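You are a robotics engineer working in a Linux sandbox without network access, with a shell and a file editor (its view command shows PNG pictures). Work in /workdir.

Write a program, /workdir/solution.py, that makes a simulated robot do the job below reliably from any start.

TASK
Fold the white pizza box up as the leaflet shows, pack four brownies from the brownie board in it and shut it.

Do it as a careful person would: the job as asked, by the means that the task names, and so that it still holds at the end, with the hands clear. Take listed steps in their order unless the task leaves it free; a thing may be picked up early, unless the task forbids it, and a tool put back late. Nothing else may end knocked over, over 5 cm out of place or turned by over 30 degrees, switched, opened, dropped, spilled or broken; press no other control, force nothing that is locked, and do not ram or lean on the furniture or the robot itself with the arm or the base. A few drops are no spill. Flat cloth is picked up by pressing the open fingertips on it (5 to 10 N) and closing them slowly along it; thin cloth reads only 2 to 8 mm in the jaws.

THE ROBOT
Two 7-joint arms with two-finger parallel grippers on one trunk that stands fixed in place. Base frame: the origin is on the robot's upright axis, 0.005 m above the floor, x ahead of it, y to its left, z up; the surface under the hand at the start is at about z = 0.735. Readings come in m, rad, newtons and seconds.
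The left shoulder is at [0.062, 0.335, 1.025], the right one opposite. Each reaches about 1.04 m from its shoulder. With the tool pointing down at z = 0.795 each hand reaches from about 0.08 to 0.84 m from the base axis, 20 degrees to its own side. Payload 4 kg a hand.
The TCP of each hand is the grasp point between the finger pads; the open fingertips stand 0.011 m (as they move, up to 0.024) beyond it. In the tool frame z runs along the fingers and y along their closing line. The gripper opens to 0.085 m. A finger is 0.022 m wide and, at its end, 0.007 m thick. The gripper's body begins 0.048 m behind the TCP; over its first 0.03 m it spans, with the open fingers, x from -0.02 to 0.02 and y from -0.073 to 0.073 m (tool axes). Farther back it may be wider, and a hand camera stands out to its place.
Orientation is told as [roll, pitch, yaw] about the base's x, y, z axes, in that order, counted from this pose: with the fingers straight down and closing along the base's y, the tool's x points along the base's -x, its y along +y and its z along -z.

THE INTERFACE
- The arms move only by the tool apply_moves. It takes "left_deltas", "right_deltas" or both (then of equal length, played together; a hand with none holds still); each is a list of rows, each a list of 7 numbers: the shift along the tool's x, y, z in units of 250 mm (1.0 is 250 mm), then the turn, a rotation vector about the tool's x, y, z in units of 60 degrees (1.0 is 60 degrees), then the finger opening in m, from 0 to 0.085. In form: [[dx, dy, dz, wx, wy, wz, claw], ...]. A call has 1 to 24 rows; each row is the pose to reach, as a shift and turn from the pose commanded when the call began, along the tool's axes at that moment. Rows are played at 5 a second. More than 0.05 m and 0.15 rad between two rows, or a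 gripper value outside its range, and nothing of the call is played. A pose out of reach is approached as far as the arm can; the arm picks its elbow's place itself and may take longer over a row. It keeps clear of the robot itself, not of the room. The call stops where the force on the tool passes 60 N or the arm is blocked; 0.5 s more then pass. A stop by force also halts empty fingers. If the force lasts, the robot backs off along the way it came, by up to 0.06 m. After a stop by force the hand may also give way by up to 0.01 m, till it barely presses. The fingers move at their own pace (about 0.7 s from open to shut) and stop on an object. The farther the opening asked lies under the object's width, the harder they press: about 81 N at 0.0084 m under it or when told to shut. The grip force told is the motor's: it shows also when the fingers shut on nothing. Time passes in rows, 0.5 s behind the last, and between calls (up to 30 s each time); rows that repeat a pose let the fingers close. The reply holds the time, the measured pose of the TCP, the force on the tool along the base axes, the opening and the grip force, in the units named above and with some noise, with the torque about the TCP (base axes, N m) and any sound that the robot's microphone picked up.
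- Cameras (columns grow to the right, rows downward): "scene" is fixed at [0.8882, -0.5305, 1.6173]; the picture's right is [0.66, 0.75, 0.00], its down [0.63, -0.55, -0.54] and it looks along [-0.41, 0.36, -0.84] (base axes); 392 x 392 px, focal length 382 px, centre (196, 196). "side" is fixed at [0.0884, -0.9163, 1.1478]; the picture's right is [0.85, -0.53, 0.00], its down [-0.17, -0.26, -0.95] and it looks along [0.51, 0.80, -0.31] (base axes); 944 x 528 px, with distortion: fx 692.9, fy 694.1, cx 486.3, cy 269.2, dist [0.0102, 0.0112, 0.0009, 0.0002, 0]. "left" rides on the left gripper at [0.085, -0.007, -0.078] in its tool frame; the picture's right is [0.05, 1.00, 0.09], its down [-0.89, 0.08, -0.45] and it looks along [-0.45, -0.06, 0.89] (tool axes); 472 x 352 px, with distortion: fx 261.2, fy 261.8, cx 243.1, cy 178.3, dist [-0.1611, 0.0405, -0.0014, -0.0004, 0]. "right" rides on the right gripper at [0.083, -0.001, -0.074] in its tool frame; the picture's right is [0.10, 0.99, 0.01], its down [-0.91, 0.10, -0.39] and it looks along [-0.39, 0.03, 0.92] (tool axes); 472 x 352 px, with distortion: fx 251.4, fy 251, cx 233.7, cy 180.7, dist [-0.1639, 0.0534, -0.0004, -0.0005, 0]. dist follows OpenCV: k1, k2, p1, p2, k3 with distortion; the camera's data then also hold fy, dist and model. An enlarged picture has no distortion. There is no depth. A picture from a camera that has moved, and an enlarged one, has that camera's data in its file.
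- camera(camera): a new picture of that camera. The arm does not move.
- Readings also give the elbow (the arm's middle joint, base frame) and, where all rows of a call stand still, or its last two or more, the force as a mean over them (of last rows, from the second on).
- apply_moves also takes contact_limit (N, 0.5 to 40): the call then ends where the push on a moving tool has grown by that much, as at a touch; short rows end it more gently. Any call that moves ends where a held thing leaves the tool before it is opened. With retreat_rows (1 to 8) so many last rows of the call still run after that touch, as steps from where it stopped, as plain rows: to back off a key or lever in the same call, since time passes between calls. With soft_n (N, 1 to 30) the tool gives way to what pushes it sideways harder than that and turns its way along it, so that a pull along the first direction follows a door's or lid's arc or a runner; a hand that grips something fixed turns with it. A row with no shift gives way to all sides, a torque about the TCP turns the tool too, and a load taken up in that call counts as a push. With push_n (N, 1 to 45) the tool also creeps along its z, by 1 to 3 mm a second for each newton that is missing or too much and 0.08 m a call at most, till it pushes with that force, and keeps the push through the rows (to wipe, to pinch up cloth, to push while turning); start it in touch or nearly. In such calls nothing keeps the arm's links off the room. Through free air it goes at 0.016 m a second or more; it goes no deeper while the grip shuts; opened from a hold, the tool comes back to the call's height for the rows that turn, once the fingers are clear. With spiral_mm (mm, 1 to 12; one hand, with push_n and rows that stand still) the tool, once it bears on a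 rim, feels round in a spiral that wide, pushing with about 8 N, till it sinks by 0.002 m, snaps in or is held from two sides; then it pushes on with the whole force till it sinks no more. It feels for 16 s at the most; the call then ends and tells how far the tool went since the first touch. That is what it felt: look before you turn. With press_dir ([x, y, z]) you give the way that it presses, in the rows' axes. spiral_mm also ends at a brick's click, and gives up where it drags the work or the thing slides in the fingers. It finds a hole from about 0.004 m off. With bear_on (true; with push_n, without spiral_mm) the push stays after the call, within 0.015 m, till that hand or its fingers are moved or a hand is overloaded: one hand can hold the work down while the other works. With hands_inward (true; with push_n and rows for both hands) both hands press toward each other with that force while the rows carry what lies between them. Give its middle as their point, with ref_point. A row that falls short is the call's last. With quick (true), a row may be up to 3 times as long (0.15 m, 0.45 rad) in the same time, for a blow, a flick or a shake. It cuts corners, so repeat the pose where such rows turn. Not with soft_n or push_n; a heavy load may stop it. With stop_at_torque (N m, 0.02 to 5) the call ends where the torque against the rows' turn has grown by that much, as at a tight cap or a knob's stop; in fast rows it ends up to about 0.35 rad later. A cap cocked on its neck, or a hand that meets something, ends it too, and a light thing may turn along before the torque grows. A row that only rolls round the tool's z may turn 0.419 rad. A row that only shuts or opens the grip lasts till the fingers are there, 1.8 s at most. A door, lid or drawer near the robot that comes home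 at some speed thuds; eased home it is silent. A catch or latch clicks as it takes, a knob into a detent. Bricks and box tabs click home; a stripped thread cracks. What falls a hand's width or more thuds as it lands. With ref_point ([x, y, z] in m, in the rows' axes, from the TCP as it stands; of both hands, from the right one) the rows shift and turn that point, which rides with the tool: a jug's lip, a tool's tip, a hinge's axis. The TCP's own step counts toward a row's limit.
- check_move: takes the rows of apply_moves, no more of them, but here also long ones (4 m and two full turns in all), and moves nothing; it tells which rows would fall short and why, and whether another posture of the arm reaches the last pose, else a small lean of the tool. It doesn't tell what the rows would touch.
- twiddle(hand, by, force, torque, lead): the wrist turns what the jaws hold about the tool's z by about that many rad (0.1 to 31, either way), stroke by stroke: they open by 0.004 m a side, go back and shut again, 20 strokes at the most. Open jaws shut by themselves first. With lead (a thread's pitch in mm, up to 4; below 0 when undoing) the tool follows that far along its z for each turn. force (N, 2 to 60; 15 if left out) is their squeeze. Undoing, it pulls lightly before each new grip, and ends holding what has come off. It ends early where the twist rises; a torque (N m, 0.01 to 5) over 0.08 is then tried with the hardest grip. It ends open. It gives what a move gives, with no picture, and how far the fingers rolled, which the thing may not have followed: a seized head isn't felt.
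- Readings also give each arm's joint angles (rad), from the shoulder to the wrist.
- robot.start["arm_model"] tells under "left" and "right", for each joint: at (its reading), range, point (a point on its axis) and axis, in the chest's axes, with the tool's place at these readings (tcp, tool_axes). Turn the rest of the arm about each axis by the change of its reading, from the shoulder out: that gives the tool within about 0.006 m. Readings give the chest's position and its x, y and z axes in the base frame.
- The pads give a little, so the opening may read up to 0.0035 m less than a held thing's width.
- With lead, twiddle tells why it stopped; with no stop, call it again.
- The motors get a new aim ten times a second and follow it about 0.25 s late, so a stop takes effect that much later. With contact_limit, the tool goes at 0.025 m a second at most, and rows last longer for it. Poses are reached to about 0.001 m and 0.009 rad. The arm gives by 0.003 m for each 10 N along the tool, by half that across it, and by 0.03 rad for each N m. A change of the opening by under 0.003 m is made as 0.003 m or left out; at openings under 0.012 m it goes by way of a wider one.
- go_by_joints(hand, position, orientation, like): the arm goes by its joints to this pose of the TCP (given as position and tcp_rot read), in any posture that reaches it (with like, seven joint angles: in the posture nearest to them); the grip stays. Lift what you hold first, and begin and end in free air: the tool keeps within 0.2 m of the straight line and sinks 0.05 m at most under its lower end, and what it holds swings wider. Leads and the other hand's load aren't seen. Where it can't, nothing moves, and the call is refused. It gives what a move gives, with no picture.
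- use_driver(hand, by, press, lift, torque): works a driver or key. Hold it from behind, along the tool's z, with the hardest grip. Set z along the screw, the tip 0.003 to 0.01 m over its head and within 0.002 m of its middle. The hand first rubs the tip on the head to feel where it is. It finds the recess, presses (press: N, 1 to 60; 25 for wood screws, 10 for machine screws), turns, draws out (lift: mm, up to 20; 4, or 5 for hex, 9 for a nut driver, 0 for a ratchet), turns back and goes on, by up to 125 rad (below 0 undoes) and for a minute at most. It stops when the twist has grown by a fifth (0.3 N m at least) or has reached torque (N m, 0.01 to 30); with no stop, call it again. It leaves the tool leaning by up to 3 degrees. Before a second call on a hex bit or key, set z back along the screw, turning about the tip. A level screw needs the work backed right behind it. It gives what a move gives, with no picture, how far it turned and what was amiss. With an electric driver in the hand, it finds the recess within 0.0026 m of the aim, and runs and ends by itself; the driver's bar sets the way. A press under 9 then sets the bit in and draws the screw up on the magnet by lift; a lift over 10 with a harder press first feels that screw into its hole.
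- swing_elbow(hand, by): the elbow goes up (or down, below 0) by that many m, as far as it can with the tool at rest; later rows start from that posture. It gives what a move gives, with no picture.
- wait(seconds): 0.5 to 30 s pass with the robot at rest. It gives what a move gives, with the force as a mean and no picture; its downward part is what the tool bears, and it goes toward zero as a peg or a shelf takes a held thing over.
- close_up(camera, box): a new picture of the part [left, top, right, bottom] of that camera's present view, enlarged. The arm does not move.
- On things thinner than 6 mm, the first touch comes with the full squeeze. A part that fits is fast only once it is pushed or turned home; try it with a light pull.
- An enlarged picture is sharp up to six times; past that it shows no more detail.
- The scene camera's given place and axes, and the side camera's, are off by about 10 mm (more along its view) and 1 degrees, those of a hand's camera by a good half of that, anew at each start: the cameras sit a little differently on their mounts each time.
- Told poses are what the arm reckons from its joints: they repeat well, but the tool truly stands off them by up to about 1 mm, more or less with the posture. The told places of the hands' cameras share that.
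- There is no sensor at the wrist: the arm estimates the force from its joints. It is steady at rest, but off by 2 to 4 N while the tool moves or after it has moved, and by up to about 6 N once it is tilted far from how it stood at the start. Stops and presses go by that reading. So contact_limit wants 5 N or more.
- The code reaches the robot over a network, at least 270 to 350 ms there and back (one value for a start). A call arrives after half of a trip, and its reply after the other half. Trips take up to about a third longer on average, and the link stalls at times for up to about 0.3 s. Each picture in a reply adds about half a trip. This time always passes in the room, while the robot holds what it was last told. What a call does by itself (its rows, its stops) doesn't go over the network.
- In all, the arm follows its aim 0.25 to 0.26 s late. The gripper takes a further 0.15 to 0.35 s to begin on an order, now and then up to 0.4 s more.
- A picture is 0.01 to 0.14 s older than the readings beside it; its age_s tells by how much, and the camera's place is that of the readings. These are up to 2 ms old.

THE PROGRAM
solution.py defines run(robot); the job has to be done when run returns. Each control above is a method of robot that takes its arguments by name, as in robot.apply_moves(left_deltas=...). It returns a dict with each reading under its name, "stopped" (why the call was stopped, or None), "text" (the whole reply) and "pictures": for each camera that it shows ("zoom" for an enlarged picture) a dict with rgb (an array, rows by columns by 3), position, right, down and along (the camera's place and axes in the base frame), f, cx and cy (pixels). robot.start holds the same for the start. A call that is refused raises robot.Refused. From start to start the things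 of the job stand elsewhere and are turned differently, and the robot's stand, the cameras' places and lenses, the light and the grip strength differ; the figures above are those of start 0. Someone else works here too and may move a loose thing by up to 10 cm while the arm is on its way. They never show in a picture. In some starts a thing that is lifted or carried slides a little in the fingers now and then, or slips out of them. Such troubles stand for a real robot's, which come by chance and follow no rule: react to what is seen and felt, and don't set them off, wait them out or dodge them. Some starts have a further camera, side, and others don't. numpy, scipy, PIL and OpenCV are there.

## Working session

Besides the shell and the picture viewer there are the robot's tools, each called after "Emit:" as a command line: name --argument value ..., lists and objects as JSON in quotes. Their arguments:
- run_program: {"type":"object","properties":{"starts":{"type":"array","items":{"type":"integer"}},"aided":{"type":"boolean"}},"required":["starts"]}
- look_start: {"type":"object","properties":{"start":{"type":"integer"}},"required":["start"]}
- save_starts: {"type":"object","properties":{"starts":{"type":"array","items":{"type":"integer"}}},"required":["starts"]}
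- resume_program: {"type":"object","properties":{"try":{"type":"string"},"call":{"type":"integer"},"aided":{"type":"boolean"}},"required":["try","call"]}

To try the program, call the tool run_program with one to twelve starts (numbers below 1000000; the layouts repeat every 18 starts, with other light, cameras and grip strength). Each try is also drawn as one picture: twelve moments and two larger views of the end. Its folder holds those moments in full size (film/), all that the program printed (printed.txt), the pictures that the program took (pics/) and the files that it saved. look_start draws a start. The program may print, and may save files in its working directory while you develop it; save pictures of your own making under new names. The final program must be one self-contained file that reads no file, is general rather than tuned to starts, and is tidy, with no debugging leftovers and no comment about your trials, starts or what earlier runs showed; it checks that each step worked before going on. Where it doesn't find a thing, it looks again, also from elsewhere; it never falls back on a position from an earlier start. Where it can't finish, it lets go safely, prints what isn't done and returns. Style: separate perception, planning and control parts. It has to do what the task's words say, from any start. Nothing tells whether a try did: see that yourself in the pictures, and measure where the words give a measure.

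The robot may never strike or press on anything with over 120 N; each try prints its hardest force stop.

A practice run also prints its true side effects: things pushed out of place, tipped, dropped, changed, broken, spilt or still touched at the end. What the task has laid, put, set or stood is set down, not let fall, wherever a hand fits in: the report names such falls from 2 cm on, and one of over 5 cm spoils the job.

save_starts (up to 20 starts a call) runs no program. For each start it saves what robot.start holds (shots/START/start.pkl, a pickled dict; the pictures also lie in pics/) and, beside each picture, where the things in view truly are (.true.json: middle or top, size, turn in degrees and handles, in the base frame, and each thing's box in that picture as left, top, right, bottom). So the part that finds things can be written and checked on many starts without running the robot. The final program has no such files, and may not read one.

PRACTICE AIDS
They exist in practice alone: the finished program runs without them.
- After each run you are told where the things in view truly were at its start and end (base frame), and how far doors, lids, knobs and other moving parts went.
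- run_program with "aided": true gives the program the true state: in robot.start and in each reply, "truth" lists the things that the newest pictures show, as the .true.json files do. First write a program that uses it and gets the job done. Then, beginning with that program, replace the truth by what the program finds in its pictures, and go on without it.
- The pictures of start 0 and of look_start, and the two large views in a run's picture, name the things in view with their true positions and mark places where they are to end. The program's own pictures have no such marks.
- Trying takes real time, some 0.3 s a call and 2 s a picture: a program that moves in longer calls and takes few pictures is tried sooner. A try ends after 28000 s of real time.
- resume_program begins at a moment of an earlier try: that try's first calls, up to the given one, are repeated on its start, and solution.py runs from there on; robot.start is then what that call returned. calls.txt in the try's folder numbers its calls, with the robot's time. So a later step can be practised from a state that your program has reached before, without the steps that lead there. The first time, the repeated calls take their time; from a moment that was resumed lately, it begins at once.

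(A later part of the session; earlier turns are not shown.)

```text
            s.last=s.robot.apply_moves(**{h+'_deltas':s.rows(h,v[i:i+22]) for h,v in paths.items()},**opts)
            for h,v in paths.items(): s.cmd[h]=v[i:i+22][-1]
            tail=s.last['text'].split('chest axes')[1].split('\n',1)[1:]
            extra=[(k,v) for k,v in s.last.items() if 'sound' in k or 'heard' in k]
            head=s.last['text'].split('time:')[0].strip()
            notes=[l for l in s.last['text'].split('\n') if not l.startswith(('left_','right_','chest','time','left joints','right joints','hardest','stops so'))]
            if notes or extra: print('NOTE',s.last['time'],notes)
            if 'out of reach' in s.last['text'] or 'passed its limit' in s.last['text']: raise SystemError('reach')
            for h in paths:
                m=s.meas(h);dp=np.linalg.norm(m[0]-s.cmd[h][0]);dr=np.degrees(Rot.from_matrix(m[1].T@s.cmd[h][1]).magnitude())
                if dp>6+np.linalg.norm(s.force(h)) or dr>3: print('OFF',h,int(dp),int(dr))
            if s.last['stopped']:
                for h in paths: s.cmd[h]=s.meas(h)[:2]+(s.cmd[h][2],)
                break
        return s.last
    def joints(s,h,pose,like):
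        s.last=s.robot.go_by_joints(hand=h,position=list(pose[0]/1000),orientation=list(Rot.from_matrix(pose[1]@R0).as_euler('xyz')),like=like)
        s.cmd[h]=pose[:2]+(s.cmd[h][2],)
    def wait(s,t): s.last=s.robot.wait(seconds=t)
class Frame:
    def __init__(s,o,yaw): s.o=np.array(o,float); s.yaw=yaw; s.R=Rz(yaw)
    def P(s,x,y,z): return s.o+s.R@[x,y,z]
    def inv(s,p): return s.R.T@(p-s.o)
    def sub(s,x,y,yaw): return Frame(s.P(x,y,0),s.yaw+yaw)
    def pose(s,x,y,z,cam,g=0,lean=0,to=0,pad=None):
        """fingertips at xyz; cam: heading of camera side; lean toward heading `to`; pad: heading of the finger whose pad edge is meant"""
        R=s.R@Rz(to)@Ry(lean)@Rz(cam-to+180)@R0
        off=np.array([0,0,tipz(g)])
        if pad is not None: off[1]=np.sign(R[:,1]@(s.R@[cosd(pad),sind(pad),0]))*g/2
        return s.P(x,y,z)-R@off,R,g
def things(r):
    t=r.get('truth') or []
    return t['things'] if isinstance(t,dict) else t
def boxframe(r,z=None):
    b=[t for t in things(r) if t['name']=='white pizza box'][0]
    return Frame(np.array(b['centre'][:2]+[b['foot_top_z'][0] if z is None else z/1000])*1000,b['yaw'])
SEEN={}
def ang(r):
    o=[]
    for t in things(r):
        n=t['name'][16:]
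        k=''.join(w[0] for w in n.split()).upper()
        if 'now' in t and abs(t['now']-SEEN.get(k,0))>=1.5: o.append(k+'=%d'%t['now']); SEEN[k]=t['now']
        if t['name']=='white pizza box': o.insert(0,' box %d %d y%d t%d'%(t['centre'][0]*1000,t['centre'][1]*1000,t['yaw'],t['tilt']))
    return ' '.join(sorted(o))
CAMS={}
def zoom_at(robot,cam,p,half):
    if cam not in CAMS: CAMS[cam]=robot.start['pictures'].get(cam) or robot.camera(camera=cam)['pictures'][cam]
    c=CAMS[cam];q=np.array(p)/1000-c['position'];z=q@c['along']
    u=q@c['right']/z*c['f']+c['cx'];v=q@c['down']/z*c['f']+c['cy'];h=half/1000/z*c['f']
    H,W=c['rgb'].shape[:2]
    try: return robot.close_up(camera=cam,box=[max(0,int(u-h*W/H)),max(0,int(v-h)),min(W,int(u+h*W/H)),min(H,int(v+h))])
    except robot.Refused as e: print('zoom',e)
def st(a,F,tag,h):
    p,R,g=a.meas(h)
    print(tag,'t%d'%a.last['time'],h[0],np.round(F.inv(p+R[:,2]*tipz(g)),1),'g%.1f'%g,'F',np.round(F.R.T@a.force(h)),ang(a.last))
SG={'left':-1,'right':1}; OTHER={'left':'right','right':'left'}
def hold(a,B,h,x,y,cam,lean,to,force=25):
    po=lambda z,d=(0,0):B.pose(x+d[0],y+d[1],z+11*sind(lean),cam,0,lean,to)
    a.go(**{h:[po(80),po(12)]}); f0=a.force(h)
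    a.go(5,**{h:po(3-force/2.2)}); st(a,B,'hold',h)
    f=B.R.T@(a.force(h)-f0)
    a.go(5,**{h:po(3-force/2.2-(force-f[2])/2.5,f[:2]/2)}); st(a,B,'hold',h)
def lift(a,F,h,L,cam,top=55,bite=9):
    """F: flap frame, x outward"""
    po=lambda u,z:F.pose(u,0,z+0.7,cam,60,6,0,0)
    a.go(**{h:[po(L+8,70),po(L+8,8)]})
    a.go(5,**{h:[po(L+8,-3),po(L-bite,-3),po(L-bite,-3)]}); st(a,F,'bite',h)
    a.go(6,**{h:[po((L-bite)*cosd(t),(L-bite+2)*sind(t)) for t in np.linspace(6,top,9)]}); st(a,F,'lifted',h)
    a.go(12,**{h:[po(L+6,(L-bite)*sind(top)*.8),po(L+6,3)]}); st(a,F,'rest',h)
def sweep(a,F,h,L,cam,angle,hold):
    po=lambda u,z:F.pose(u,0,z+0.7,cam,60,6,0,0)
    r=.7*L
    way=[po(L,2),po(.75*L,.41*L),po(.5*L,.58*L)]+[po(r*cosd(t)+1.5*sind(t),1.5+r*sind(t)-1.5*cosd(t)) for t in np.linspace(90,angle,5)]
    a.go(9,**{h:way}); a.wait(hold); st(a,F,'swept',h)
    a.go(15,**{h:way[-2:2:-1]+[po(.5*L,r+5),po(.5*L,80)]}); st(a,F,'set',h)
def ear(a,B,h,s,e,sig,top,r=36):
    out=90-90*s
    def po(phi,up=16):
        d=np.array([cosd(phi),sind(phi)]);o=np.array([sind(phi),-cosd(phi)])
        t,n=r*d+(1.5+11*abs(o[0])+7*abs(o[1]))*o
        return B.pose(s*(86.5+up*cosd(sig)-n*sind(sig)),e*(73.2+t),1.5+up*sind(sig)+n*cosd(sig)*.5,90,0,12,out)
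    a.go(**{h:[po(-20,70),po(-20)]})
    a.go(10,**{h:[po(p) for p in np.linspace(0,90,7)]}); st(a,B,'ear90',h)
    a.go(10,**{h:[po(p) for p in np.linspace(90,top,7)]+[po(top)]*3}); st(a,B,'eartop',h)
    a.go(15,**{h:[po(p) for p in np.linspace(top,90,4)]+[po(90,80)]}); st(a,B,'set',h)
def front(a,B,h,cam,pic=lambda:None):
    F=B.sub(0,-76.5,-90); c=cam+90; L=90.5; bite=9
    po=lambda u,z:F.pose(u,0,z+0.7,c,60,6,0,0)
    a.go(**{h:[po(L+8,90),po(L+8,8)]})
    a.go(5,**{h:[po(L+8,-3),po(L-bite,-3),po(L-bite,-3)]}); st(a,F,'bite',h)
    a.go(8,**{h:[po((L-bite)*cosd(t),(L-bite)*sind(t)) for t in np.linspace(5,50,10)]}); st(a,F,'lift',h)
    a.go(10,**{h:[po(80*cosd(t),80*sind(t)) for t in np.linspace(60,92,5)]}); st(a,F,'up',h)
    pic()
    a.go(20,**{h:[po(80*cosd(t),80*sind(t)) for t in np.linspace(80,40,3)]+[po(85,60),po(85,100)]}); st(a,F,'rest',h)
    g=26
    pi=lambda u,z,ln=12:F.pose(u,0,z,c,g,ln,0,180)
    a.go(**{h:[pi(105,100),pi(105,50)]})
    a.go(10,**{h:[pi(70,50),pi(45,66),pi(20,74),pi(8,75)]}); st(a,F,'up2',h)
    a.go(6,**{h:[pi(7-33*sind(t),46+31*cosd(t)) for t in np.linspace(15,60,4)]}); st(a,F,'60',h)
    pic()
    a.go(6,**{h:[pi(-23,54),pi(-23,47)]}); st(a,F,'90',h)
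    pic()
    pq=lambda u,z,g,ln:F.pose(u,0,z,c,g,ln,0,0)
    a.go(5,**{h:[pq(2,32,g,6),pq(2,20,g,0)]}); st(a,F,'down',h)
    pic()
    for w in (22,18,15,12,9):
        a.go(5,**{h:[pq(2,20,w,0)]*3}); st(a,F,'close',h)
    pic()
    a.go(5,**{h:[pq(8,20,22,0)]*4}); st(a,F,'open',h)
    a.go(**{h:pq(8,110,22,0)}); st(a,F,'clear',h)
    pic()
def chain(al,be,s):
    ps=al+be
    return 43*cosd(al)+s*cosd(ps)+1.5*sind(ps), 1.5+43*sind(al)+s*sind(ps)-1.5*cosd(ps)
def front1(a,B,h,cam,pic=lambda:None):
    F=B.sub(0,-76.5,-90); c=cam+90; L=90.5; bite=9
    po=lambda u,z:F.pose(u,0,z+0.7,c,60,6,0,0)
    a.go(**{h:[po(L+8,90),po(L+8,8)]})
    a.go(5,**{h:[po(L+8,-3),po(L-bite,-3),po(L-bite,-3)]}); st(a,F,'bite',h)
    def e(al,be,b): u,z=chain(al,be,47.5); return po(u-b,z-2)
    a.go(8,**{h:[e(3,4,8.5),e(7,9,8),e(12,17,7),e(18,28,6),e(25,42,5)]}); st(a,F,'lift',h)
    a.go(8,**{h:[e(32,56,4),e(39,70,3)]}); st(a,F,'lift',h)
    a.go(8,**{h:[e(45,85,2)]}); st(a,F,'up',h)
    pic()
    a.go(15,**{h:[e(39,70,0),e(25,42,0),po(90,60),po(90,70)]}); st(a,F,'rest',h)
def front2(a,B,h,cam,pic=lambda:None):
    F=B.sub(0,-76.5,-90); c=cam+90
    pc=lambda u,z,ln=0:F.pose(u,0,z,c,0,ln,0)
    a.go(**{h:[pc(95,90),pc(95,90),pc(95,90),pc(95,48)]})
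    for p in [(46,58),(14,60),(-1,54),(-14,45),(-30,35),(-34,24),(-25,17,-6),(-18,15,-8),(-13,15,-8),(-8,15,-8)]:
        a.go(7,**{h:[pc(*p)]}); st(a,F,'roll',h)
        if p[0] in (-14,-34,-8): pic()
    a.go(10,**{h:[pc(-22,15,0),pc(-22,55),pc(20,100)]}); st(a,F,'clear',h)
    pic()
def front1(a,B,h,cam,pic=lambda:None):
    F=B.sub(0,-76.5,-90); c=cam+90; L=90.5; bite=9
    po=lambda u,z:F.pose(u,0,z+0.7,c,50,7,0,0)
    a.go(**{h:[po(L+8,90),po(L+8,8)]})
    a.go(5,**{h:[po(L+8,-3),po(L-bite,-3),po(L-bite,-3)]}); st(a,F,'bite',h)
    def e(al,be,b): u,z=chain(al,be,47.5); return po(u-b,z-2)
    a.go(4,**{h:[po(L-bite-1,15),po(L-bite,5),po(L+3,4),po(L+3,-1),po(L-bite,-1)]}); st(a,F,'rebite',h);a.go(8,**{h:[e(3,4,8.5),e(7,9,8),e(13,17,7),e(22,23,6),e(35,30,5)]}); st(a,F,'lift',h)
    a.go(8,**{h:[e(48,40,4),e(60,53,3)]}); st(a,F,'lift',h)
    a.go(8,**{h:[e(66,68,2),e(70,82,1)]}); st(a,F,'up',h)
    pic()
    a.go(15,**{h:[e(60,53,0),e(40,40,0),po(80,70)]}); st(a,F,'rest',h)
def front2(a,B,h,cam,pic=lambda:None):
    F=B.sub(0,-76.5,-90); c=cam+90
    pc=lambda u,z,ln=0:F.pose(u,0,z,c,0,ln,0)
    a.go(**{h:[pc(85,90),pc(85,90),pc(85,90),pc(85,56)]})
    P=[]
    for al,be in [(35,42),(50,52),(62,70),(70,88),(75,105)]:
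        u,z=chain(al,be,36); P.append((u+5,z))
    for i,p in enumerate(P+[(-28,35),(-33,24),(-25,17,-6),(-18,15,-8),(-13,15,-8),(-8,15,-8),(-4,15,-8)]):
        a.go(7,**{h:[pc(*p)]}); st(a,F,'roll',h)
        if i in (4,6,11): pic()
    a.go(10,**{h:[pc(-22,15,0),pc(-22,55),pc(20,100)]}); st(a,F,'clear',h)
    pic()
def sides(a,pic):
  for h in HANDS:
    B=boxframe(a.last)
    o=OTHER[h];s=SG[h];out=90-90*s
    a.go(**{h:B.pose(s*130,0,100,90,60),o:B.pose(-s*60,0,100,out,0,25,out+180)})
    hold(a,B,o,-s*40,0,out,25,out+180,32)
    F=B.sub(s*86.5,0,out)
    lift(a,F,h,43.5,90-out)
    sweep(a,F,h,43.5,90-out,155,6)
    B=boxframe(a.last); F=B.sub(s*86.5,0,out)
    for e in (-1,1): ear(a,B,h,s,e,77,170)
    pc=lambda u,z:F.pose(u,0,z,90-out,0,0,0)
    a.go(**{h:[pc(30,85),pc(30,30)]}); a.go(8,**{h:[pc(7,30),pc(7,30),pc(25,30)]}); a.go(**{h:pc(30,90)}); st(a,F,'nudged',h)
    pic()
    a.go(**{o:B.pose(-s*40,0,100,out,0,25,out+180),h:B.pose(s*130,0,100,90,60)})
def front1(a,B,h,cam,pic=lambda:None):
    F=B.sub(0,-76.5,-90); c=cam+90; L=90.5; bite=10
    po=lambda u,z:F.pose(u,0,z+0.7,c,50,7,0,0)
    a.go(**{h:[po(L+8,90),po(L+8,8)]})
    a.go(5,**{h:[po(L+8,-3),po(L-bite,-3),po(L-bite,-3)]}); st(a,F,'bite',h)
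    a.go(4,**{h:[po(L-bite-1,15),po(L-bite,5),po(L+3,4),po(L+3,-1),po(L-bite,-1)]}); st(a,F,'rebite',h)
    def e(al,be,b): u,z=chain(al,be,47.5); return po(u-b,z-2)
    a.go(8,**{h:[e(3,4,10),e(7,9,10),e(11,19,9),e(15,32,8)]}); st(a,F,'lift',h)
    a.go(8,**{h:[e(22,45,6),e(30,58,4)]}); st(a,F,'lift',h)
    for al,be in [(39,70),(47,83),(55,95),(62,103),(68,110),(74,116),(80,122)]:
        u,z=chain(al,be,44)
        a.go(8,**{h:[po(u-2*sind(al+be),z+2*cosd(al+be))]}); st(a,F,'up',h)
        if al in (55,68,80): pic()
def front1(a,B,h,cam,pic=lambda:None):
    F=B.sub(0,-76.5,-90); c=cam+90; L=90.5; bite=10
    po=lambda u,z,ln=7:F.pose(u,0,z+0.7,c,50,ln,0,0)
    a.go(**{h:[po(L+8,90),po(L+8,8)]})
    a.go(5,**{h:[po(L+8,-3),po(L-bite,-3),po(L-bite,-3)]}); st(a,F,'bite',h)
    a.go(4,**{h:[po(L-bite-1,15),po(L-bite,5),po(L+3,4),po(L+3,-1),po(L-bite,-1)]}); st(a,F,'rebite',h)
    def e(al,be,b,ln=7): u,z=chain(al,be,47.5); return po(u-b,z-3,ln)
    a.go(8,**{h:[e(3,4,10),e(6,11,10),e(9,22,9),e(12,36,7,3)]}); st(a,F,'lift',h)
    a.go(8,**{h:[e(15,52,5,0),e(20,70,3,0)]}); st(a,F,'lift',h)
    for al,be in [(30,80),(43,88),(56,95)]:
        u,z=chain(al,be,44)
        a.go(8,**{h:[po(u-2*sind(al+be),z+2*cosd(al+be),0)]}); st(a,F,'up',h)
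    pic()
    a.go(15,**{h:[po(5,68,0),po(40,68,0),po(70,68,0)]}); st(a,F,'rest',h)
def front2(a,B,h,cam,pic=lambda:None):
    F=B.sub(0,-76.5,-90); c=cam+90
    pc=lambda u,z,ln=0:F.pose(u,0,z,c,0,ln,0)
    a.go(**{h:[F.pose(70,0,100,c,50,0,0,0)]+[pc(85,100)]*4+[pc(85,58)]})
    P=[]
    for al,be in [(32,55),(45,75),(58,93),(66,106),(73,113)]:
        u,z=chain(al,be,38); P.append((u+5,z))
    for i,p in enumerate(P+[(-27,32),(-32,22),(-25,17,-6),(-18,15,-8),(-13,15,-8),(-8,15,-8),(-4,15,-8)]):
        a.go(7,**{h:[pc(*p)]}); st(a,F,'roll',h)
        if i in (4,6,11): pic()
        if np.linalg.norm(a.force(h))>30: break
    a.go(10,**{h:[pc(-22,18,0),pc(-22,55),pc(20,100)]}); st(a,F,'clear',h)
    pic()
def front1(a,B,h,cam,pic=lambda:None):
    F=B.sub(0,-76.5,-90); c=cam+90; L=90.5; bite=10
    po=lambda u,z,ln=7:F.pose(u,0,z+0.7,c,50,ln,0,0)
    a.go(**{h:[po(L+8,90),po(L+8,8)]})
    a.go(5,**{h:[po(L+8,-3),po(L-bite,-3),po(L-bite,-3)]}); st(a,F,'bite',h)
    a.go(4,**{h:[po(L-bite-1,15),po(L-bite,5),po(L+3,4),po(L+3,-1),po(L-bite,-1)]}); st(a,F,'rebite',h)
    def e(al,be,b,ln=7): u,z=chain(al,be,47.5); return po(u-b,z-3,ln)
    a.go(8,**{h:[e(3,4,10),e(6,11,10),e(9,22,9),e(12,36,7,3)]}); st(a,F,'lift',h)
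    a.go(8,**{h:[e(15,52,5,0),e(20,70,3,0)]}); st(a,F,'lift',h)
    for al,be in [(30,80),(48,74),(65,71),(82,69)]:
        u,z=chain(al,be,44)
        a.go(8,**{h:[po(u-2*sind(al+be),z+2*cosd(al+be),0)]}); st(a,F,'up',h)
    pic()
    a.go(15,**{h:[po(5,76,0),po(40,72,0),po(70,72,0)]}); st(a,F,'rest',h)
def front2(a,B,h,cam,pic=lambda:None):
    F=B.sub(0,-76.5,-90); c=cam+90
    pc=lambda u,z,ln=0:F.pose(u,0,z,c,0,ln,0)
    a.go(**{h:[F.pose(70,0,100,c,50,0,0,0)]+[pc(85,100)]*4+[pc(85,62)]})
    P=[]
    for al,be in [(36,38),(52,48),(68,58),(81,70),(83,86),(85,102)]:
        u,z=chain(al,be,40); P.append((u+5,z))
    P+=[(-46,42)]+[(-14-30*cosd(t)-1.5*sind(t),44.5-30*sind(t),-t/12) for t in (20,40,60,80)]
    for i,p in enumerate(P+[(-14,15,-8),(-9,15,-8),(-4,15,-8)]):
        a.go(7,**{h:[pc(*p)]}); st(a,F,'roll',h)
        if i in (5,8,13): pic()
< truncated lines 286-290 >
...cam+90
    pc=lambda u,z,ln=0:F.pose(u,0,z,0,0,ln,0)
    a.go(**{h:[F.pose(70,0,100,c,50,0,0,0)]+[pc(85,100)]*4+[pc(85,62)]})
    P=[]
    for al,be in [(36,38),(52,48),(68,58),(81,70),(83,86),(85,102)]:
        u,z=chain(al,be,40); P.append((u+9,z))
    P+=[(-50,42)]+[(-18-30*cosd(t)-1.5*sind(t),44.5-30*sind(t),-t/25) for t in (20,40,60,80)]
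    for i,p in enumerate(P+[(-18,15,-3),(-13,15,-3),(-8,15,-3)]):
        a.go(7,**{h:[pc(*p)]}); st(a,F,'roll',h)
        if i in (5,8,13): pic()
        if np.linalg.norm(a.force(h))>40: break
    a.go(10,**{h:[pc(-30,18,0),pc(-30,55),pc(20,100)]}); st(a,F,'clear',h)
    pic()
def front3(a,B,h,cam,pic=lambda:None):
    F=B.sub(0,-76.5,-90); c=cam+90
    pi=lambda u,z,g,ln=0:F.pose(u,0,z,c,g,ln,0,180)
    a.go(7,**{h:[pi(-35,44,g,-3) for g in (0,12,20,28,36,44,48,48,48)]}); st(a,F,'astride',h)
    pic()
    for t in (15,30,45,60):
        u=-7-30*cosd(t)-1.5*sind(t)
        a.go(5,**{h:[pi(u,43-30*sind(t),5-u)]*2}); st(a,F,'arc',h)
    pic()
    for g in (22,18,14,10,7):
        a.go(5,**{h:[pi(2-g,17,g)]*3}); st(a,F,'pinch %d'%a.last[h+'_grip_force'],h)
    pic()
    a.go(5,**{h:[pi(-16,17,26)]*4}); st(a,F,'open',h)
    a.go(**{h:pi(-16,100,26)}); st(a,F,'clear',h)
    pic()
def front3(a,B,h,cam,pic=lambda:None):
    F=B.sub(0,-76.5,-90); c=cam+90
    pi=lambda u,z,g,ln=0:F.pose(u,0,z,c,g,ln,0,180)
    a.go(7,**{h:[pi(-35,44,g,-3) for g in (0,12,20,28,36,44,48,48,48)]}); st(a,F,'astride',h)
    for t,r in ((15,32),(30,34),(45,36),(55,38),(63,42)):
        u=-7-r*cosd(t)-1.5*sind(t)
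        a.go(5,**{h:[pi(u,42-r*sind(t),5-u)]*2}); st(a,F,'arc',h)
    pic()
    for g in (26,22,18,14,10,7):
        a.go(5,**{h:[pi(2-g,4.5,g)]*3}); st(a,F,'pinch %d'%a.last[h+'_grip_force'],h)
    pic()
    a.go(5,**{h:[pi(-16,6,26)]*4}); st(a,F,'open',h)
    a.go(**{h:pi(-16,100,26)}); st(a,F,'clear',h)
    pic()
def front3(a,B,h,cam,pic=lambda:None):
    F=B.sub(0,-76.5,-90); c=cam+90
    pi=lambda u,z,g,ln=0:F.pose(u,0,z,c,g,ln,0,180)
    a.go(7,**{h:[pi(-33,45.5,0,-14)]}); st(a,F,'lean',h)
    a.go(7,**{h:[pi(-33,45.5,g,-14) for g in list(range(4,45,4))+[44]*2]}); st(a,F,'astride',h)
    a.go(7,**{h:[pi(-37,42,44,0)]}); st(a,F,'level',h)
    for t,r in ((15,32),(30,34),(45,36),(55,38),(63,42)):
        u=-7-r*cosd(t)-1.5*sind(t)
        a.go(5,**{h:[pi(u,42-r*sind(t),5-u)]*2}); st(a,F,'arc',h)
    pic()
    for g in (26,22,18,14,10,7):
        a.go(5,**{h:[pi(2-g,4.5,g)]*3}); st(a,F,'pinch %d'%a.last[h+'_grip_force'],h)
    pic()
    a.go(5,**{h:[pi(-16,6,26)]*4}); st(a,F,'open',h)
    a.go(**{h:pi(-16,100,26)}); st(a,F,'clear',h)
    pic()
def seat(a,B,h,cam):
    F=B.sub(0,-76.5,-90); c=cam+90
    pc=lambda z:F.pose(-6,0,z,c,0)
    a.go(**{h:[pc(70)]*4+[pc(52)]})
    for z in (44,40,36):
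        a.go(4,**{h:pc(z)}); st(a,F,'seat',h)
    a.go(**{h:pc(90)}); st(a,F,'seated',h)
def carry(a,B,B2,h,cam):
    po=lambda Fr,z,g:Fr.pose(0,-73,z,cam,g)
    a.go(**{h:[po(B,80,30),po(B,15,30)]}); a.go(**{h:[po(B,15,7)]*5}); st(a,B,'grip %d'%a.last[h+'_grip_force'],h)
    a.go(20,**{h:po(B2,15,7)}); st(a,B2,'moved',h)
    a.go(**{h:[po(B2,15,30)]*4+[po(B2,80,30)]}); st(a,B2,'left',h)
def crease(a,F,h,L,cam,angle,bite=11,hold=0):
    po=lambda u,z,ln=6:F.pose(u+7*cosd(ln),0,z-7*sind(ln)+1.4,cam,0,ln,0)
    a.go(**{h:[po(L+8,70),po(L+8,8)]})
    a.go(5,**{h:[po(L+8,-3),po(L-bite,-3),po(L-bite,-3)]}); st(a,F,'bite',h)
    top=55
    a.go(6,**{h:[po((L-bite)*cosd(t),(L-bite+3)*sind(t)) for t in np.linspace(6,top,9)]}); st(a,F,'lifted',h)
    a.go(12,**{h:[po(L+6,(L-bite)*sind(top)*.8),po(L+6,3)]}); st(a,F,'rest',h)
    r=.7*L
    way=[po(L,2),po(.75*L,.41*L),po(.5*L,.58*L)]+[po(r*cosd(t)+1.5*sind(t),1.5+r*sind(t)-1.5*cosd(t)) for t in np.linspace(90,angle,5)]
    a.go(9,**{h:way+way[-1:]*hold}); st(a,F,'swept',h)
    a.go(15,**{h:way[-2:2:-1]+[po(.5*L,r+5),po(.5*L,80)]}); st(a,F,'set',h)
def lidflaps(a,pic):
  for h in HANDS:
    B=boxframe(a.last)
    o=OTHER[h];s=SG[h];out=90-90*s
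    a.go(**{h:B.pose(s*130,203,100,90,0),o:B.pose(-s*40,190,100,out,0,25,out+180)})
    hold(a,B,o,-s*35,190,out,25,out+180,38)
    crease(a,B.sub(s*81.7,203,out),h,35,90-out,188,hold=3)
    pic()
    a.go(**{o:B.pose(-s*40,190,100,out,0,25,out+180),h:B.pose(s*130,203,100,90,0)})
  B=boxframe(a.last)
  a.go(left=B.pose(-60,305,100,0,0),right=B.pose(60,160,100,135,0,25,-45))
  hold(a,B,'right',20,160,135,25,-45,38)
  crease(a,B.sub(0,261.3,90),'left',35.7,-90,115)
  pic()
  a.go(right=B.pose(20,160,100,135,0,25,-45))
def crease(a,F,h,L,cam,angle,bite=11,hold=0,g=44):
    po=lambda u,z,ln=7:F.pose(u,0,z+0.8,cam,g,ln,0,0)
    a.go(**{h:[po(L+8,70),po(L+8,70),po(L+8,8)]})
    a.go(5,**{h:[po(L+8,-3),po(L-bite,-3),po(L-bite,-3)]}); st(a,F,'bite',h)
    top=55
    a.go(6,**{h:[po((L-bite)*cosd(t),(L-bite+3)*sind(t)) for t in np.linspace(6,top,9)]}); st(a,F,'lifted',h)
    a.go(12,**{h:[po(L+6,(L-bite)*sind(top)*.8),po(L+6,3)]}); st(a,F,'rest',h)
    r=.7*L
    way=[po(L,2),po(.75*L,.41*L),po(.5*L,.58*L)]+[po(r*cosd(t)+1.5*sind(t),1.5+r*sind(t)-1.5*cosd(t)) for t in np.linspace(90,angle,5)]
    a.go(9,**{h:way+way[-1:]*hold}); st(a,F,'swept',h)
    a.go(15,**{h:way[-2:2:-1]+[po(.5*L,r+5),po(.5*L,80)]}); st(a,F,'set',h)
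def turned(F,p,R):
    G=Frame(F.P(*p),0); G.R=F.R@R; return G
def lidframe(B,al,ps): return turned(B,(0,76.5+43*cosd(al),1.5+43*sind(al)),Rx(ps-90))
def raise_lid(a,B,h,pic):
    F=B.sub(0,76.5,90); L=220.5; bite=7; g=44
    po=lambda u,z,ln=7:F.pose(u,0,z+0.8,-90,g,ln,0,0)
    e=lambda al,ps,s,ln=7:po(43*cosd(al)+s*cosd(ps),43*sind(al)+s*sind(ps)-1,ln)
    a.go(**{h:[po(L+8,90),po(L+8,90),po(L+8,8)]})
    a.go(5,**{h:[po(L+8,-3),po(L-bite,-3),po(L-bite,-3)]}); st(a,F,'bite',h)
    s=177.5-bite
    a.go(10,**{h:[e(2,5,s),e(4,12,s)]}); st(a,F,'lift',h)
    a.go(12,**{h:[e(5,22,s),e(4,35,s)]}); st(a,F,'lift',h)
    a.go(15,**{h:[e(2,50,s),e(2,62,s)]}); st(a,F,'lift',h)
    a.go(20,**{h:[e(5,75,160,3),e(8,89,155,0)]}); st(a,F,'up',h)
    pl=lambda al,ps,g,z=125:lidframe(B,al,ps).pose(0,0,z,0,g)
    a.go(**{h:[e(8,89,125,0)]+[lidframe(B,8,90).pose(0,1.5-g/2,125,0,g) for g in (30,20,10)]+[pl(8,90,1)]*4}); st(a,F,'pinch %d'%a.last[h+'_grip_force'],h)
    a.go(10,**{h:[pl(al,ps,1) for al,ps in ((25,90),(45,90),(60,93))]}); st(a,F,'pull',h)
    a.go(10,**{h:[pl(al,ps,1) for al,ps in ((75,97),(92,100))]}); st(a,F,'pull',h)
    pic()
    a.go(20,**{h:[pl(70,88,1),pl(50,80,1)]+[pl(50,80,40)]*4}); st(a,F,'back',h)
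    a.go(20,**{h:[pl(45,70,40),pl(45,70,40,200)]}); st(a,F,'rest',h)
def wing(a,B,h,s,rest,pic):
    Lr=lidframe(B,*rest); Lw=lidframe(B,rest[0]+8,rest[1]+16)
    def pw(Lf,th,g,z=105): return turned(Lf,(s*81.7,0,0),Rz(-s*th)).pose(s*28,0,z,0,g,15,90-90*s)
    a.go(**{h:[pw(Lr,0,50,200),pw(Lr,0,50)]}); a.go(**{h:[pw(Lr,0,1)]*6}); st(a,Lr,'wing %d'%a.last[h+'_grip_force'],h)
    a.go(**{h:[pw(Lr,t,1) for t in np.linspace(0,60,9)]}); st(a,Lr,'w60',h)
    a.go(**{h:[pw(Lr,t,1) for t in np.linspace(60,125,9)]}); st(a,Lr,'w125',h)
    pic()
    a.go(**{h:[pw(Lr,t,1) for t in np.linspace(125,60,5)]+[pw(Lr,60,25)]*4+[pw(Lr,60,25,165)]}); st(a,Lr,'set',h)
    def pb(Lf,r,g,z=116,back=1.5): return Lf.pose(s*(81.7+r),back-g/2,z,0,g,8,90-90*s)
    a.go(**{h:[pb(Lr,0,50,200,25),pb(Lr,-10,50,160,25),pb(Lw,-10,28,160)]}); st(a,Lw,'astride',h)
    pic()
def wing(a,B,h,s,rest,pic):
    Lr=lidframe(B,*rest); Lw=lidframe(B,rest[0]+8,rest[1]+16)
    def pw(Lf,th,g,z=105): return turned(Lf,(s*81.7,0,0),Rz(-s*th)).pose(s*28,0,z,0,g,15,90-90*s)
    a.go(**{h:[pw(Lr,0,50,200),pw(Lr,0,50)]}); a.go(**{h:[pw(Lr,0,1)]*2}); st(a,Lr,'wing %d'%a.last[h+'_grip_force'],h)
    a.go(**{h:[pw(Lr,t,1) for t in np.linspace(0,60,9)]}); st(a,Lr,'w60',h)
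    a.go(**{h:[pw(Lr,t,1) for t in np.linspace(60,125,9)]}); st(a,Lr,'w125',h)
    pic()
    a.go(**{h:[pw(Lr,t,1) for t in np.linspace(125,60,5)]+[pw(Lr,60,25)]*2+[pw(Lr,60,25,200)]}); st(a,Lr,'set',h)
    def pb(Lf,dr,dn,z=116,back=1.5,g=None,lam=25):
        d=np.array([dr/cosd(lam),dn]); rho=np.degrees(np.arctan2(*d)); w=np.linalg.norm(d)
        G=turned(Lf,(s*(81.7-20),back,z),Ry(s*lam)@Rz(s*rho))
        return G.pose(s*11,-w/2,0,0,w if g is None else g)
    arc=lambda t,r=26:pb(Lw,20+r*cosd(t)+1.5*sind(t),1.5+r*sind(t)-1.5*cosd(t))
    a.go(**{h:[pb(Lr,50,35,200,22),pb(Lr,50,35,116,22),pb(Lw,50,35),pb(Lw,46,24),pb(Lw,46,24)]}); st(a,Lw,'astride',h)
    pic()
    a.go(**{h:[arc(t) for t in np.linspace(55,100,7)]}); st(a,Lw,'b100',h)
    a.go(**{h:[arc(t) for t in np.linspace(100,140,6)]}); st(a,Lw,'b140',h)
    a.go(**{h:[pb(Lw,0,14),pb(Lw,0,8),pb(Lw,0,7,g=5)]}); st(a,Lw,'flat %d'%a.last[h+'_grip_force'],h)
    pic()
    a.go(**{h:[pb(Lw,0,7,g=50),pb(Lr,15,55,back=12),pb(Lr,15,55,200,12)]}); st(a,Lr,'set',h)
def wingb(a,B,h,s,rest,pic):
    Lw=lidframe(B,rest[0]+8,90)
    def pb(Lf,dr,dn,z=116,back=1.5,g=None,lam=25,out=0):
        d=np.array([dr/cosd(lam),dn]); rho=np.degrees(np.arctan2(*d)); w=np.linalg.norm(d)
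        G=turned(Lf,(s*(81.7-20+out),back,z),Ry(s*lam)@Rz(s*rho))
        return G.pose(s*11,-w/2,0,0,w if g is None else g)
    arc=lambda t,r=26:pb(Lw,20+r*cosd(t)+1.5*sind(t),1.5+r*sind(t)-1.5*cosd(t))
    a.go(**{h:[pb(Lw,50,35,170,58,out=55,lam=0),pb(Lw,50,35,116,58,out=55,lam=0),pb(Lw,50,35,116,58),pb(Lw,50,35),pb(Lw,46,24),pb(Lw,46,24)]}); st(a,Lw,'astride',h)
    a.go(**{h:[arc(t) for t in np.linspace(55,100,7)]}); st(a,Lw,'b100',h)
    a.go(**{h:[arc(t) for t in np.linspace(100,140,6)]}); st(a,Lw,'b140',h)
    a.go(**{h:[pb(Lw,0,14),pb(Lw,0,8),pb(Lw,0,7,g=5)]}); st(a,Lw,'flat %d'%a.last[h+'_grip_force'],h)
    a.go(**{h:[pb(Lw,0,7,g=50),pb(Lw,15,60,back=45),pb(Lw,15,60,190,60,lam=0,out=10)]}); st(a,Lw,'set',h)
def flap(a,B,h,rest,pic,top=106):
    def pf(al,ps,ph,g,z=12): return turned(lidframe(B,al,ps),(-20,0,141.8),Rx(ph)).pose(0,0,z,0,g)
    a.go(**{h:[pf(*rest,0,50,60),pf(*rest,0,50)]}); a.go(**{h:[pf(*rest,0,1)]*2}); st(a,B,'flap %d'%a.last[h+'_grip_force'],h)
    way=[pf(rest[0]+(12-rest[0])*t,rest[1]+(18-rest[1])*t,top*t,1) for t in np.linspace(0,1,11)]
    a.go(**{h:way}); st(a,B,'bent',h)
    pic()
    a.go(**{h:[pf(rest[0]+(12-rest[0])*t,rest[1]+(18-rest[1])*t,52+(top-52)*t,1) for t in np.linspace(1,.4,6)]}); st(a,B,'back',h)
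    m=(rest[0]+(12-rest[0])*.4,rest[1]+(18-rest[1])*.4)
    p,R,g=pf(*m,52,30); a.go(**{h:[(p,R,g),(p+B.R@[0,-40,90],R,g)]}); st(a,B,'set',h)
    pic()
def shut(a,B,pic):
    pr=lambda y,z,ln=35:B.pose(0,y-7*cosd(ln),z-7*sind(ln),180,0,ln,-90)
    pl=lambda y,z,ln=0:B.pose(0,y+7*cosd(ln),z-7*sind(ln),0,0,ln,90)
    cn=lambda al,ps,ln:pl(76.5+43*cosd(al)+141.8*cosd(ps)-14*sind(ln)+4,1.5+43*sind(al)+141.8*sind(ps)-14*cosd(ln),ln)
    a.go(left=[pl(280,220,10),pl(290,90,30),cn(5,30,30)],right=[pr(-20,110,15),pr(-100,90),pr(-100,25),pr(-79,25)]); st(a,B,'stop','right')
    a.go(20,left=[cn(18,50,30),cn(38,72,15),cn(55,100,0)]); st(a,B,'raise','left')
    a.go(15,left=pl(105,36)); st(a,B,'push','left')
    a.go(8,left=pl(75,36)); st(a,B,'push','left')
    pic()
    a.go(8,left=pl(78,37,-25)); st(a,B,'lean','left')
    pic()
    def pt(ps,ph,ln=30,d=20): return pr(76.5+141.8*cosd(ps)+d*cosd(ps+ph)+1.5*sind(ps+ph),44.5+141.8*sind(ps)+d*sind(ps+ph)-1.5*cosd(ps+ph),ln)
    a.go(right=[pr(-110,40),pr(-110,150,30),pt(138,54)]); st(a,B,'over','right')
    a.go(10,right=[pt(150,54),pt(159,54)]); st(a,B,'touch','right')
    a.go(5,right=[pt(159,p) for p in (70,85,100,112)]); st(a,B,'tuck','right')
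    pic()
    a.go(5,right=[pt(164,112),pt(169,108)]); st(a,B,'in','right')
    pic()
    a.go(15,right=[pr(-90,55,30),pr(-90,110,20)]); st(a,B,'free','right')
    a.go(15,left=pl(75,36),right=[pr(-48,100,15),pr(-48,60,15)]); a.go(5,right=pr(-48,44,15)); st(a,B,'down','right')
    a.go(left=pl(130,100),right=pr(-80,110,15)); st(a,B,'end','right')
    pic()
def sync(a,h,up=70):
    p,R,g=a.cmd[h]; a.go(**{h:[(p+[0,0,up],R,g)]*3}); a.cmd[h]=a.meas(h)[:2]+(g,)
def flap(a,B,h,rest,pic,top=100,low=(28,50)):
    def pf(al,ps,ph,g,z=12): return turned(lidframe(B,al,ps),(-40,0,141.8),Rx(ph)).pose(0,0,z,0,g)
    mid=lambda t:np.array(rest)*(1-t)+np.array(low)*t
    a.go(**{h:[pf(*rest,0,50,60),pf(*rest,0,50)]}); a.go(**{h:[pf(*rest,0,1)]*2}); st(a,B,'flap %d'%a.last[h+'_grip_force'],h)
    a.go(**{h:[pf(*mid(t),top*t,1) for t in np.linspace(0,1,11)]}); st(a,B,'bent',h)
    pic()
    a.go(**{h:[pf(*mid(t),50+(top-50)*t,1) for t in np.linspace(1,0,6)]}); st(a,B,'back',h)
    a.go(**{h:[pf(*rest,50,30)]*2+[pf(*rest,50,30,60)]}); st(a,B,'set',h)
def shut(a,B,pic):
    pr=lambda y,z,ln=35:B.pose(0,y-7*cosd(ln),z-7*sind(ln),180,0,ln,-90)
    pl=lambda y,z,ln=0:B.pose(0,y+7*cosd(ln),z-7*sind(ln),0,0,ln,90)
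    a.go(left=[pl(120,240),pl(250,220),pl(250,8)],right=[pr(-20,110,15),pr(-100,90),pr(-100,25),pr(-79,25)]); st(a,B,'stop','right')
    a.go(15,left=pl(115,24)); st(a,B,'push','left')
    a.go(8,left=[pl(100,30),pl(88,37),pl(74,39)]); st(a,B,'push','left')
    pic()
    a.go(8,left=pl(77,38,-25)); st(a,B,'lean','left')
    pic()
    def pt(ps,ph,ln=30,d=20): return pr(76.5+141.8*cosd(ps)+d*cosd(ps+ph)+1.5*sind(ps+ph),44.5+141.8*sind(ps)+d*sind(ps+ph)-1.5*cosd(ps+ph),ln)
    a.go(right=[pr(-110,40),pr(-110,150,30),pt(138,54)]); st(a,B,'over','right')
    a.go(10,right=[pt(150,54),pt(159,54)]); st(a,B,'touch','right')
    a.go(5,right=[pt(159,p) for p in (70,85,100,112)]); st(a,B,'tuck','right')
    pic()
    a.go(5,right=[pt(164,112),pt(169,108)]); st(a,B,'in','right')
    pic()
    a.go(15,right=[pr(-90,55,30),pr(-90,110,20)]); st(a,B,'free','right')
    a.go(15,left=pl(75,36),right=[pr(-48,100,15),pr(-48,60,15)]); a.go(5,right=pr(-48,44,15)); st(a,B,'down','right')
    a.go(left=pl(130,100),right=pr(-80,110,15)); st(a,B,'end','right')
    pic()
def shut(a,B,pic):
    pr=lambda y,z,ln=45:B.pose(0,y-7*cosd(ln),z-7*sind(ln),0,0,ln,-90)
    pl=lambda y,z,ln=0:B.pose(0,y+7*cosd(ln),z-7*sind(ln),0,0,ln,90)
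    a.go(left=[pl(120,240),pl(250,220),pl(250,8)],right=[pr(-20,110,15),pr(-100,90),pr(-100,25),pr(-78,25)]); st(a,B,'stop','right')
    a.go(15,left=pl(115,24)); st(a,B,'push','left')
    a.go(8,left=[pl(100,29),pl(88,34),pl(75,35)]); st(a,B,'push','left')
    a.go(6,left=[pl(75,47),pl(66,51)]); st(a,B,'climb','left')
    a.go(6,left=[pl(46,58)]); st(a,B,'climb','left')
    pic()
    def pt(ps,ph,ln=30,d=20): return pr(76.5+141.8*cosd(ps)+d*cosd(ps+ph)+1.5*sind(ps+ph),44.5+141.8*sind(ps)+d*sind(ps+ph)-1.5*cosd(ps+ph),ln)
    a.go(right=[pr(-115,40),pr(-115,135,30),pt(143,50)]); st(a,B,'over','right')
    a.go(10,right=[pt(150,50),pt(159,50)]); st(a,B,'touch','right')
    a.go(20,left=[pl(55,75),pl(100,60),pl(100,30),pl(77,30)]); st(a,B,'behind','left')
    a.go(5,right=[pt(159,p) for p in (70,85,100,112)]); st(a,B,'tuck','right')
    pic()
    a.go(5,right=[pt(164,112),pt(169,108)]); st(a,B,'in','right')
    pic()
    a.go(15,right=[pr(-90,55,30),pr(-90,110,20)]); st(a,B,'free','right')
    a.go(15,right=[pr(-48,100,15),pr(-48,60,15)]); a.go(5,right=pr(-48,44,15)); st(a,B,'down','right')
    a.go(left=pl(130,100),right=pr(-80,110,15)); st(a,B,'end','right')
    pic()
```

```bash
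cd /workdir; diff <(cat dev/lib1.py) solution.py; ls runs | tail -5; tail -32 runs/040_start2/calls.txt | cut -c1-200; cat runs/040_start2/printed.txt | head -60
```

```text
529a530,537
> def run(robot):
>     a=Arms(robot); B=boxframe(robot.start)
>     pic=lambda:zoom_at(robot,'scene',B.P(0,0,70),130)
>     sync(a,'right'); a.go(right=[B.pose(25,-20,100,c,0,20,0) for c in (180,90,0)]); hold(a,B,'right',25,0,0,20,0,30)
>     flap(a,B,'left',(38.5,72),pic)
>     a.go(right=B.pose(25,0,90,0,0,20,0)); B=boxframe(a.last)
>     shut(a,B,pic)
>     a.wait(20); st(a,B,'later','right')
036_start2
037_start2
038_start2
039_start2
040_start2
154 349.8 s apply_moves
155 351.9 s apply_moves
156 353.4 s apply_moves
157 355.3 s apply_moves
158 356.5 s apply_moves
159 358.5 s apply_moves
160 360.3 s apply_moves
161 363.3 s apply_moves
162 363.7 s camera
163 364.2 s close_up
164 366.4 s apply_moves
165 368.7 s apply_moves
166 370.1 s apply_moves
167 374.3 s apply_moves
168 377.2 s apply_moves
169 379.2 s apply_moves
170 380.9 s apply_moves
171 382.5 s apply_moves
172 382.8 s close_up
173 385.4 s apply_moves
174 387.2 s apply_moves
175 389.6 s apply_moves
176 391.9 s apply_moves
177 392.2 s close_up
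178 394.4 s apply_moves
179 394.8 s close_up
180 397.0 s apply_moves
181 399.1 s apply_moves
182 400.8 s apply_moves
183 402.2 s apply_moves
184 402.5 s close_up
185 423.5 s wait
OFF right 17 0
hold t355 r [25.4  0.7  6.1] g0.0 F [-1. -8. 19.]  box 449 171 y-29 t0 BW=39 FW=89 IW=95 LBE=92 LFE=89 LS=88 RBE=92 RS=88 WT=83
hold t356 r [25.4  0.8  6.1] g0.0 F [-2. -4. 21.]  box 449 171 y-29 t0
flap 80 t360 l [-39.6 157.9 174.2] g2.7 F [0. 1. 1.]  box 449 171 y-29 t0 BW=34 L=37 LLW=92
bent t363 l [-38.5 194.  136.8] g2.7 F [-3. -1.  1.]  box 449 171 y-29 t0 BW=25 L=24 LF=99
back t366 l [-39.3 147.8 173.3] g2.7 F [ 1.  2. -1.]  box 449 171 y-29 t0 BW=33 L=38 LF=50
set t368 l [-39.8 122.7 214.4] g30.0 F [ 2.  1. -0.]  box 449 171 y-29 t0
stop t374 r [  0.4 -82.9  20.2] g0.0 F [-1. -1. -2.]  box 448 170 y-29 t0 RLW=92
push t377 l [  1.  123.1  23.8] g0.0 F [0. 3. 2.]  box 447 168 y-29 t0 BW=62 L=54
push t379 l [ 0.7 85.1 35.6] g0.0 F [1. 6. 2.]  box 446 166 y-29 t1 BW=90 L=46
climb t380 l [ 1.4 79.8 52.7] g0.0 F [ 0. 12.  1.]  box 447 166 y-29 t8 LBE=94 RBE=94
climb t382 l [ 1.4 69.7 64.1] g0.0 F [-0. 27.  9.]  box 444 162 y-29 t12 LBE=121 LFE=91 RBE=121
over t385 r [  0.2 -63.1 122.9] g0.0 F [ 0. -3. -2.]  box 422 121 y-29 t0 BW=65 L=49 LBE=92 RBE=92
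touch t387 r [  0.2 -80.1  83. ] g0.0 F [ 1.  0. -1.]  box 421 121 y-29 t0
behind t389 l [ 1.  84.7 29.6] g0.0 F [1. 2. 1.]  box 417 115 y-29 t0 BW=55 L=45
tuck t391 r [  0.5 -63.1  71.4] g0.0 F [ 0. -2. -1.]  box 417 114 y-29 t0
in t394 r [ -0.  -68.4  47.4] g0.0 F [-1. -2. -2.]  box 417 114 y-29 t0
free t397 r [ -0.3 -96.7 107.2] g0.0 F [-1.  0. -2.]  box 417 113 y-29 t0
down t400 r [  0.1 -55.3  41.6] g0.0 F [ 0. -1. -1.]  box 415 111 y-29 t0 BW=53
end t402 r [ -0.1 -87.5 108.2] g0.0 F [ 0.  0. -2.]  box 415 111 y-29 t0 L=43 LF=52
later t423 r [ -0.  -87.2 107.8] g0.0 F [ 0.  0. -2.]  box 415 111 y-29 t0
```

```bash
cd /workdir; ls runs/040_start2 runs/040_start2/pics runs/040_start2/film; cat dev/last.sh dev/mont.py; sed -n 275,300p dev/lib1.py
```

```text
runs/040_start2:
calls.txt
film
film.png
pics
printed.txt
solution.py

runs/040_start2/film:
00_341s.png
01_341s.png
02_360s.png
03_360s.png
04_364s.png
05_364s.png
06_385s.png
07_385s.png
08_424s.png
09_424s.png
10_424s.png
11_424s.png

runs/040_start2/pics:
211_scene.json
211_scene.png
212_zoom.json
212_zoom.png
221_zoom.json
221_zoom.png
227_zoom.json
227_zoom.png
229_zoom.json
229_zoom.png
234_zoom.json
234_zoom.png
#!/bin/bash
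# usage: last.sh cols width
cd /workdir; date; R=$(ls -d runs/* | tail -1); echo $R; rm -f pics/m.png
n=$(wc -c < $R/printed.txt); if [ $n -gt 2500 ]; then head -c $((n-2450)) $R/printed.txt; fi
python3 dev/mont.py ${1:-3} 0 ${2:-450} $R/pics/*zoom.png 2>/dev/null
import sys,glob,numpy as np
from PIL import Image,ImageDraw
def mont(files,out,cols=3,rot=0,w=None):
    ims=[Image.open(f).convert('RGB').rotate(rot) for f in files]
    if w: ims=[i.resize((w,int(i.height*w/i.width)),Image.LANCZOS) for i in ims]
    W=max(i.width for i in ims);H=max(i.height for i in ims)
    M=Image.new('RGB',(W*min(cols,len(ims)),H*((len(ims)+cols-1)//cols)))
    for k,i in enumerate(ims):
        ImageDraw.Draw(i).text((3,3),files[k].split('/')[-1][:-4],fill=(0,255,0))
        M.paste(i,(k%cols*W,k//cols*H))
    M.save(out)
if __name__=='__main__':
    mont(sys.argv[4:],'pics/m.png',int(sys.argv[1]),int(sys.argv[2]),int(sys.argv[3]) or None)
def front2(a,B,h,cam,pic=lambda:None):
    F=B.sub(0,-76.5,-90); c=cam+90
    pc=lambda u,z,ln=0:F.pose(u,0,z,0,0,ln,0)
    a.go(**{h:[F.pose(70,0,100,c,50,0,0,0)]+[pc(85,100)]*4+[pc(85,62)]})
    P=[]
    for al,be in [(36,38),(52,48),(68,58),(81,70),(83,86),(85,102)]:
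        u,z=chain(al,be,40); P.append((u+9,z))
    P+=[(-50,42)]+[(-18-30*cosd(t)-1.5*sind(t),44.5-30*sind(t),-t/25) for t in (20,40,60,80)]
    for i,p in enumerate(P+[(-18,15,-3),(-13,15,-3),(-8,15,-3)]):
        a.go(7,**{h:[pc(*p)]}); st(a,F,'roll',h)
        if i in (5,8,13): pic()
        if np.linalg.norm(a.force(h))>40: break
    a.go(10,**{h:[pc(-30,18,0),pc(-30,55),pc(20,100)]}); st(a,F,'clear',h)
    pic()
def front3(a,B,h,cam,pic=lambda:None):
    F=B.sub(0,-76.5,-90); c=cam+90
    pi=lambda u,z,g,ln=0:F.pose(u,0,z,c,g,ln,0,180)
    a.go(7,**{h:[pi(-35,44,g,-3) for g in (0,12,20,28,36,44,48,48,48)]}); st(a,F,'astride',h)
    pic()
    for t in (15,30,45,60):
        u=-7-30*cosd(t)-1.5*sind(t)
        a.go(5,**{h:[pi(u,43-30*sind(t),5-u)]*2}); st(a,F,'arc',h)
    pic()
    for g in (22,18,14,10,7):
        a.go(5,**{h:[pi(2-g,17,g)]*3}); st(a,F,'pinch %d'%a.last[h+'_grip_force'],h)
    pic()
```

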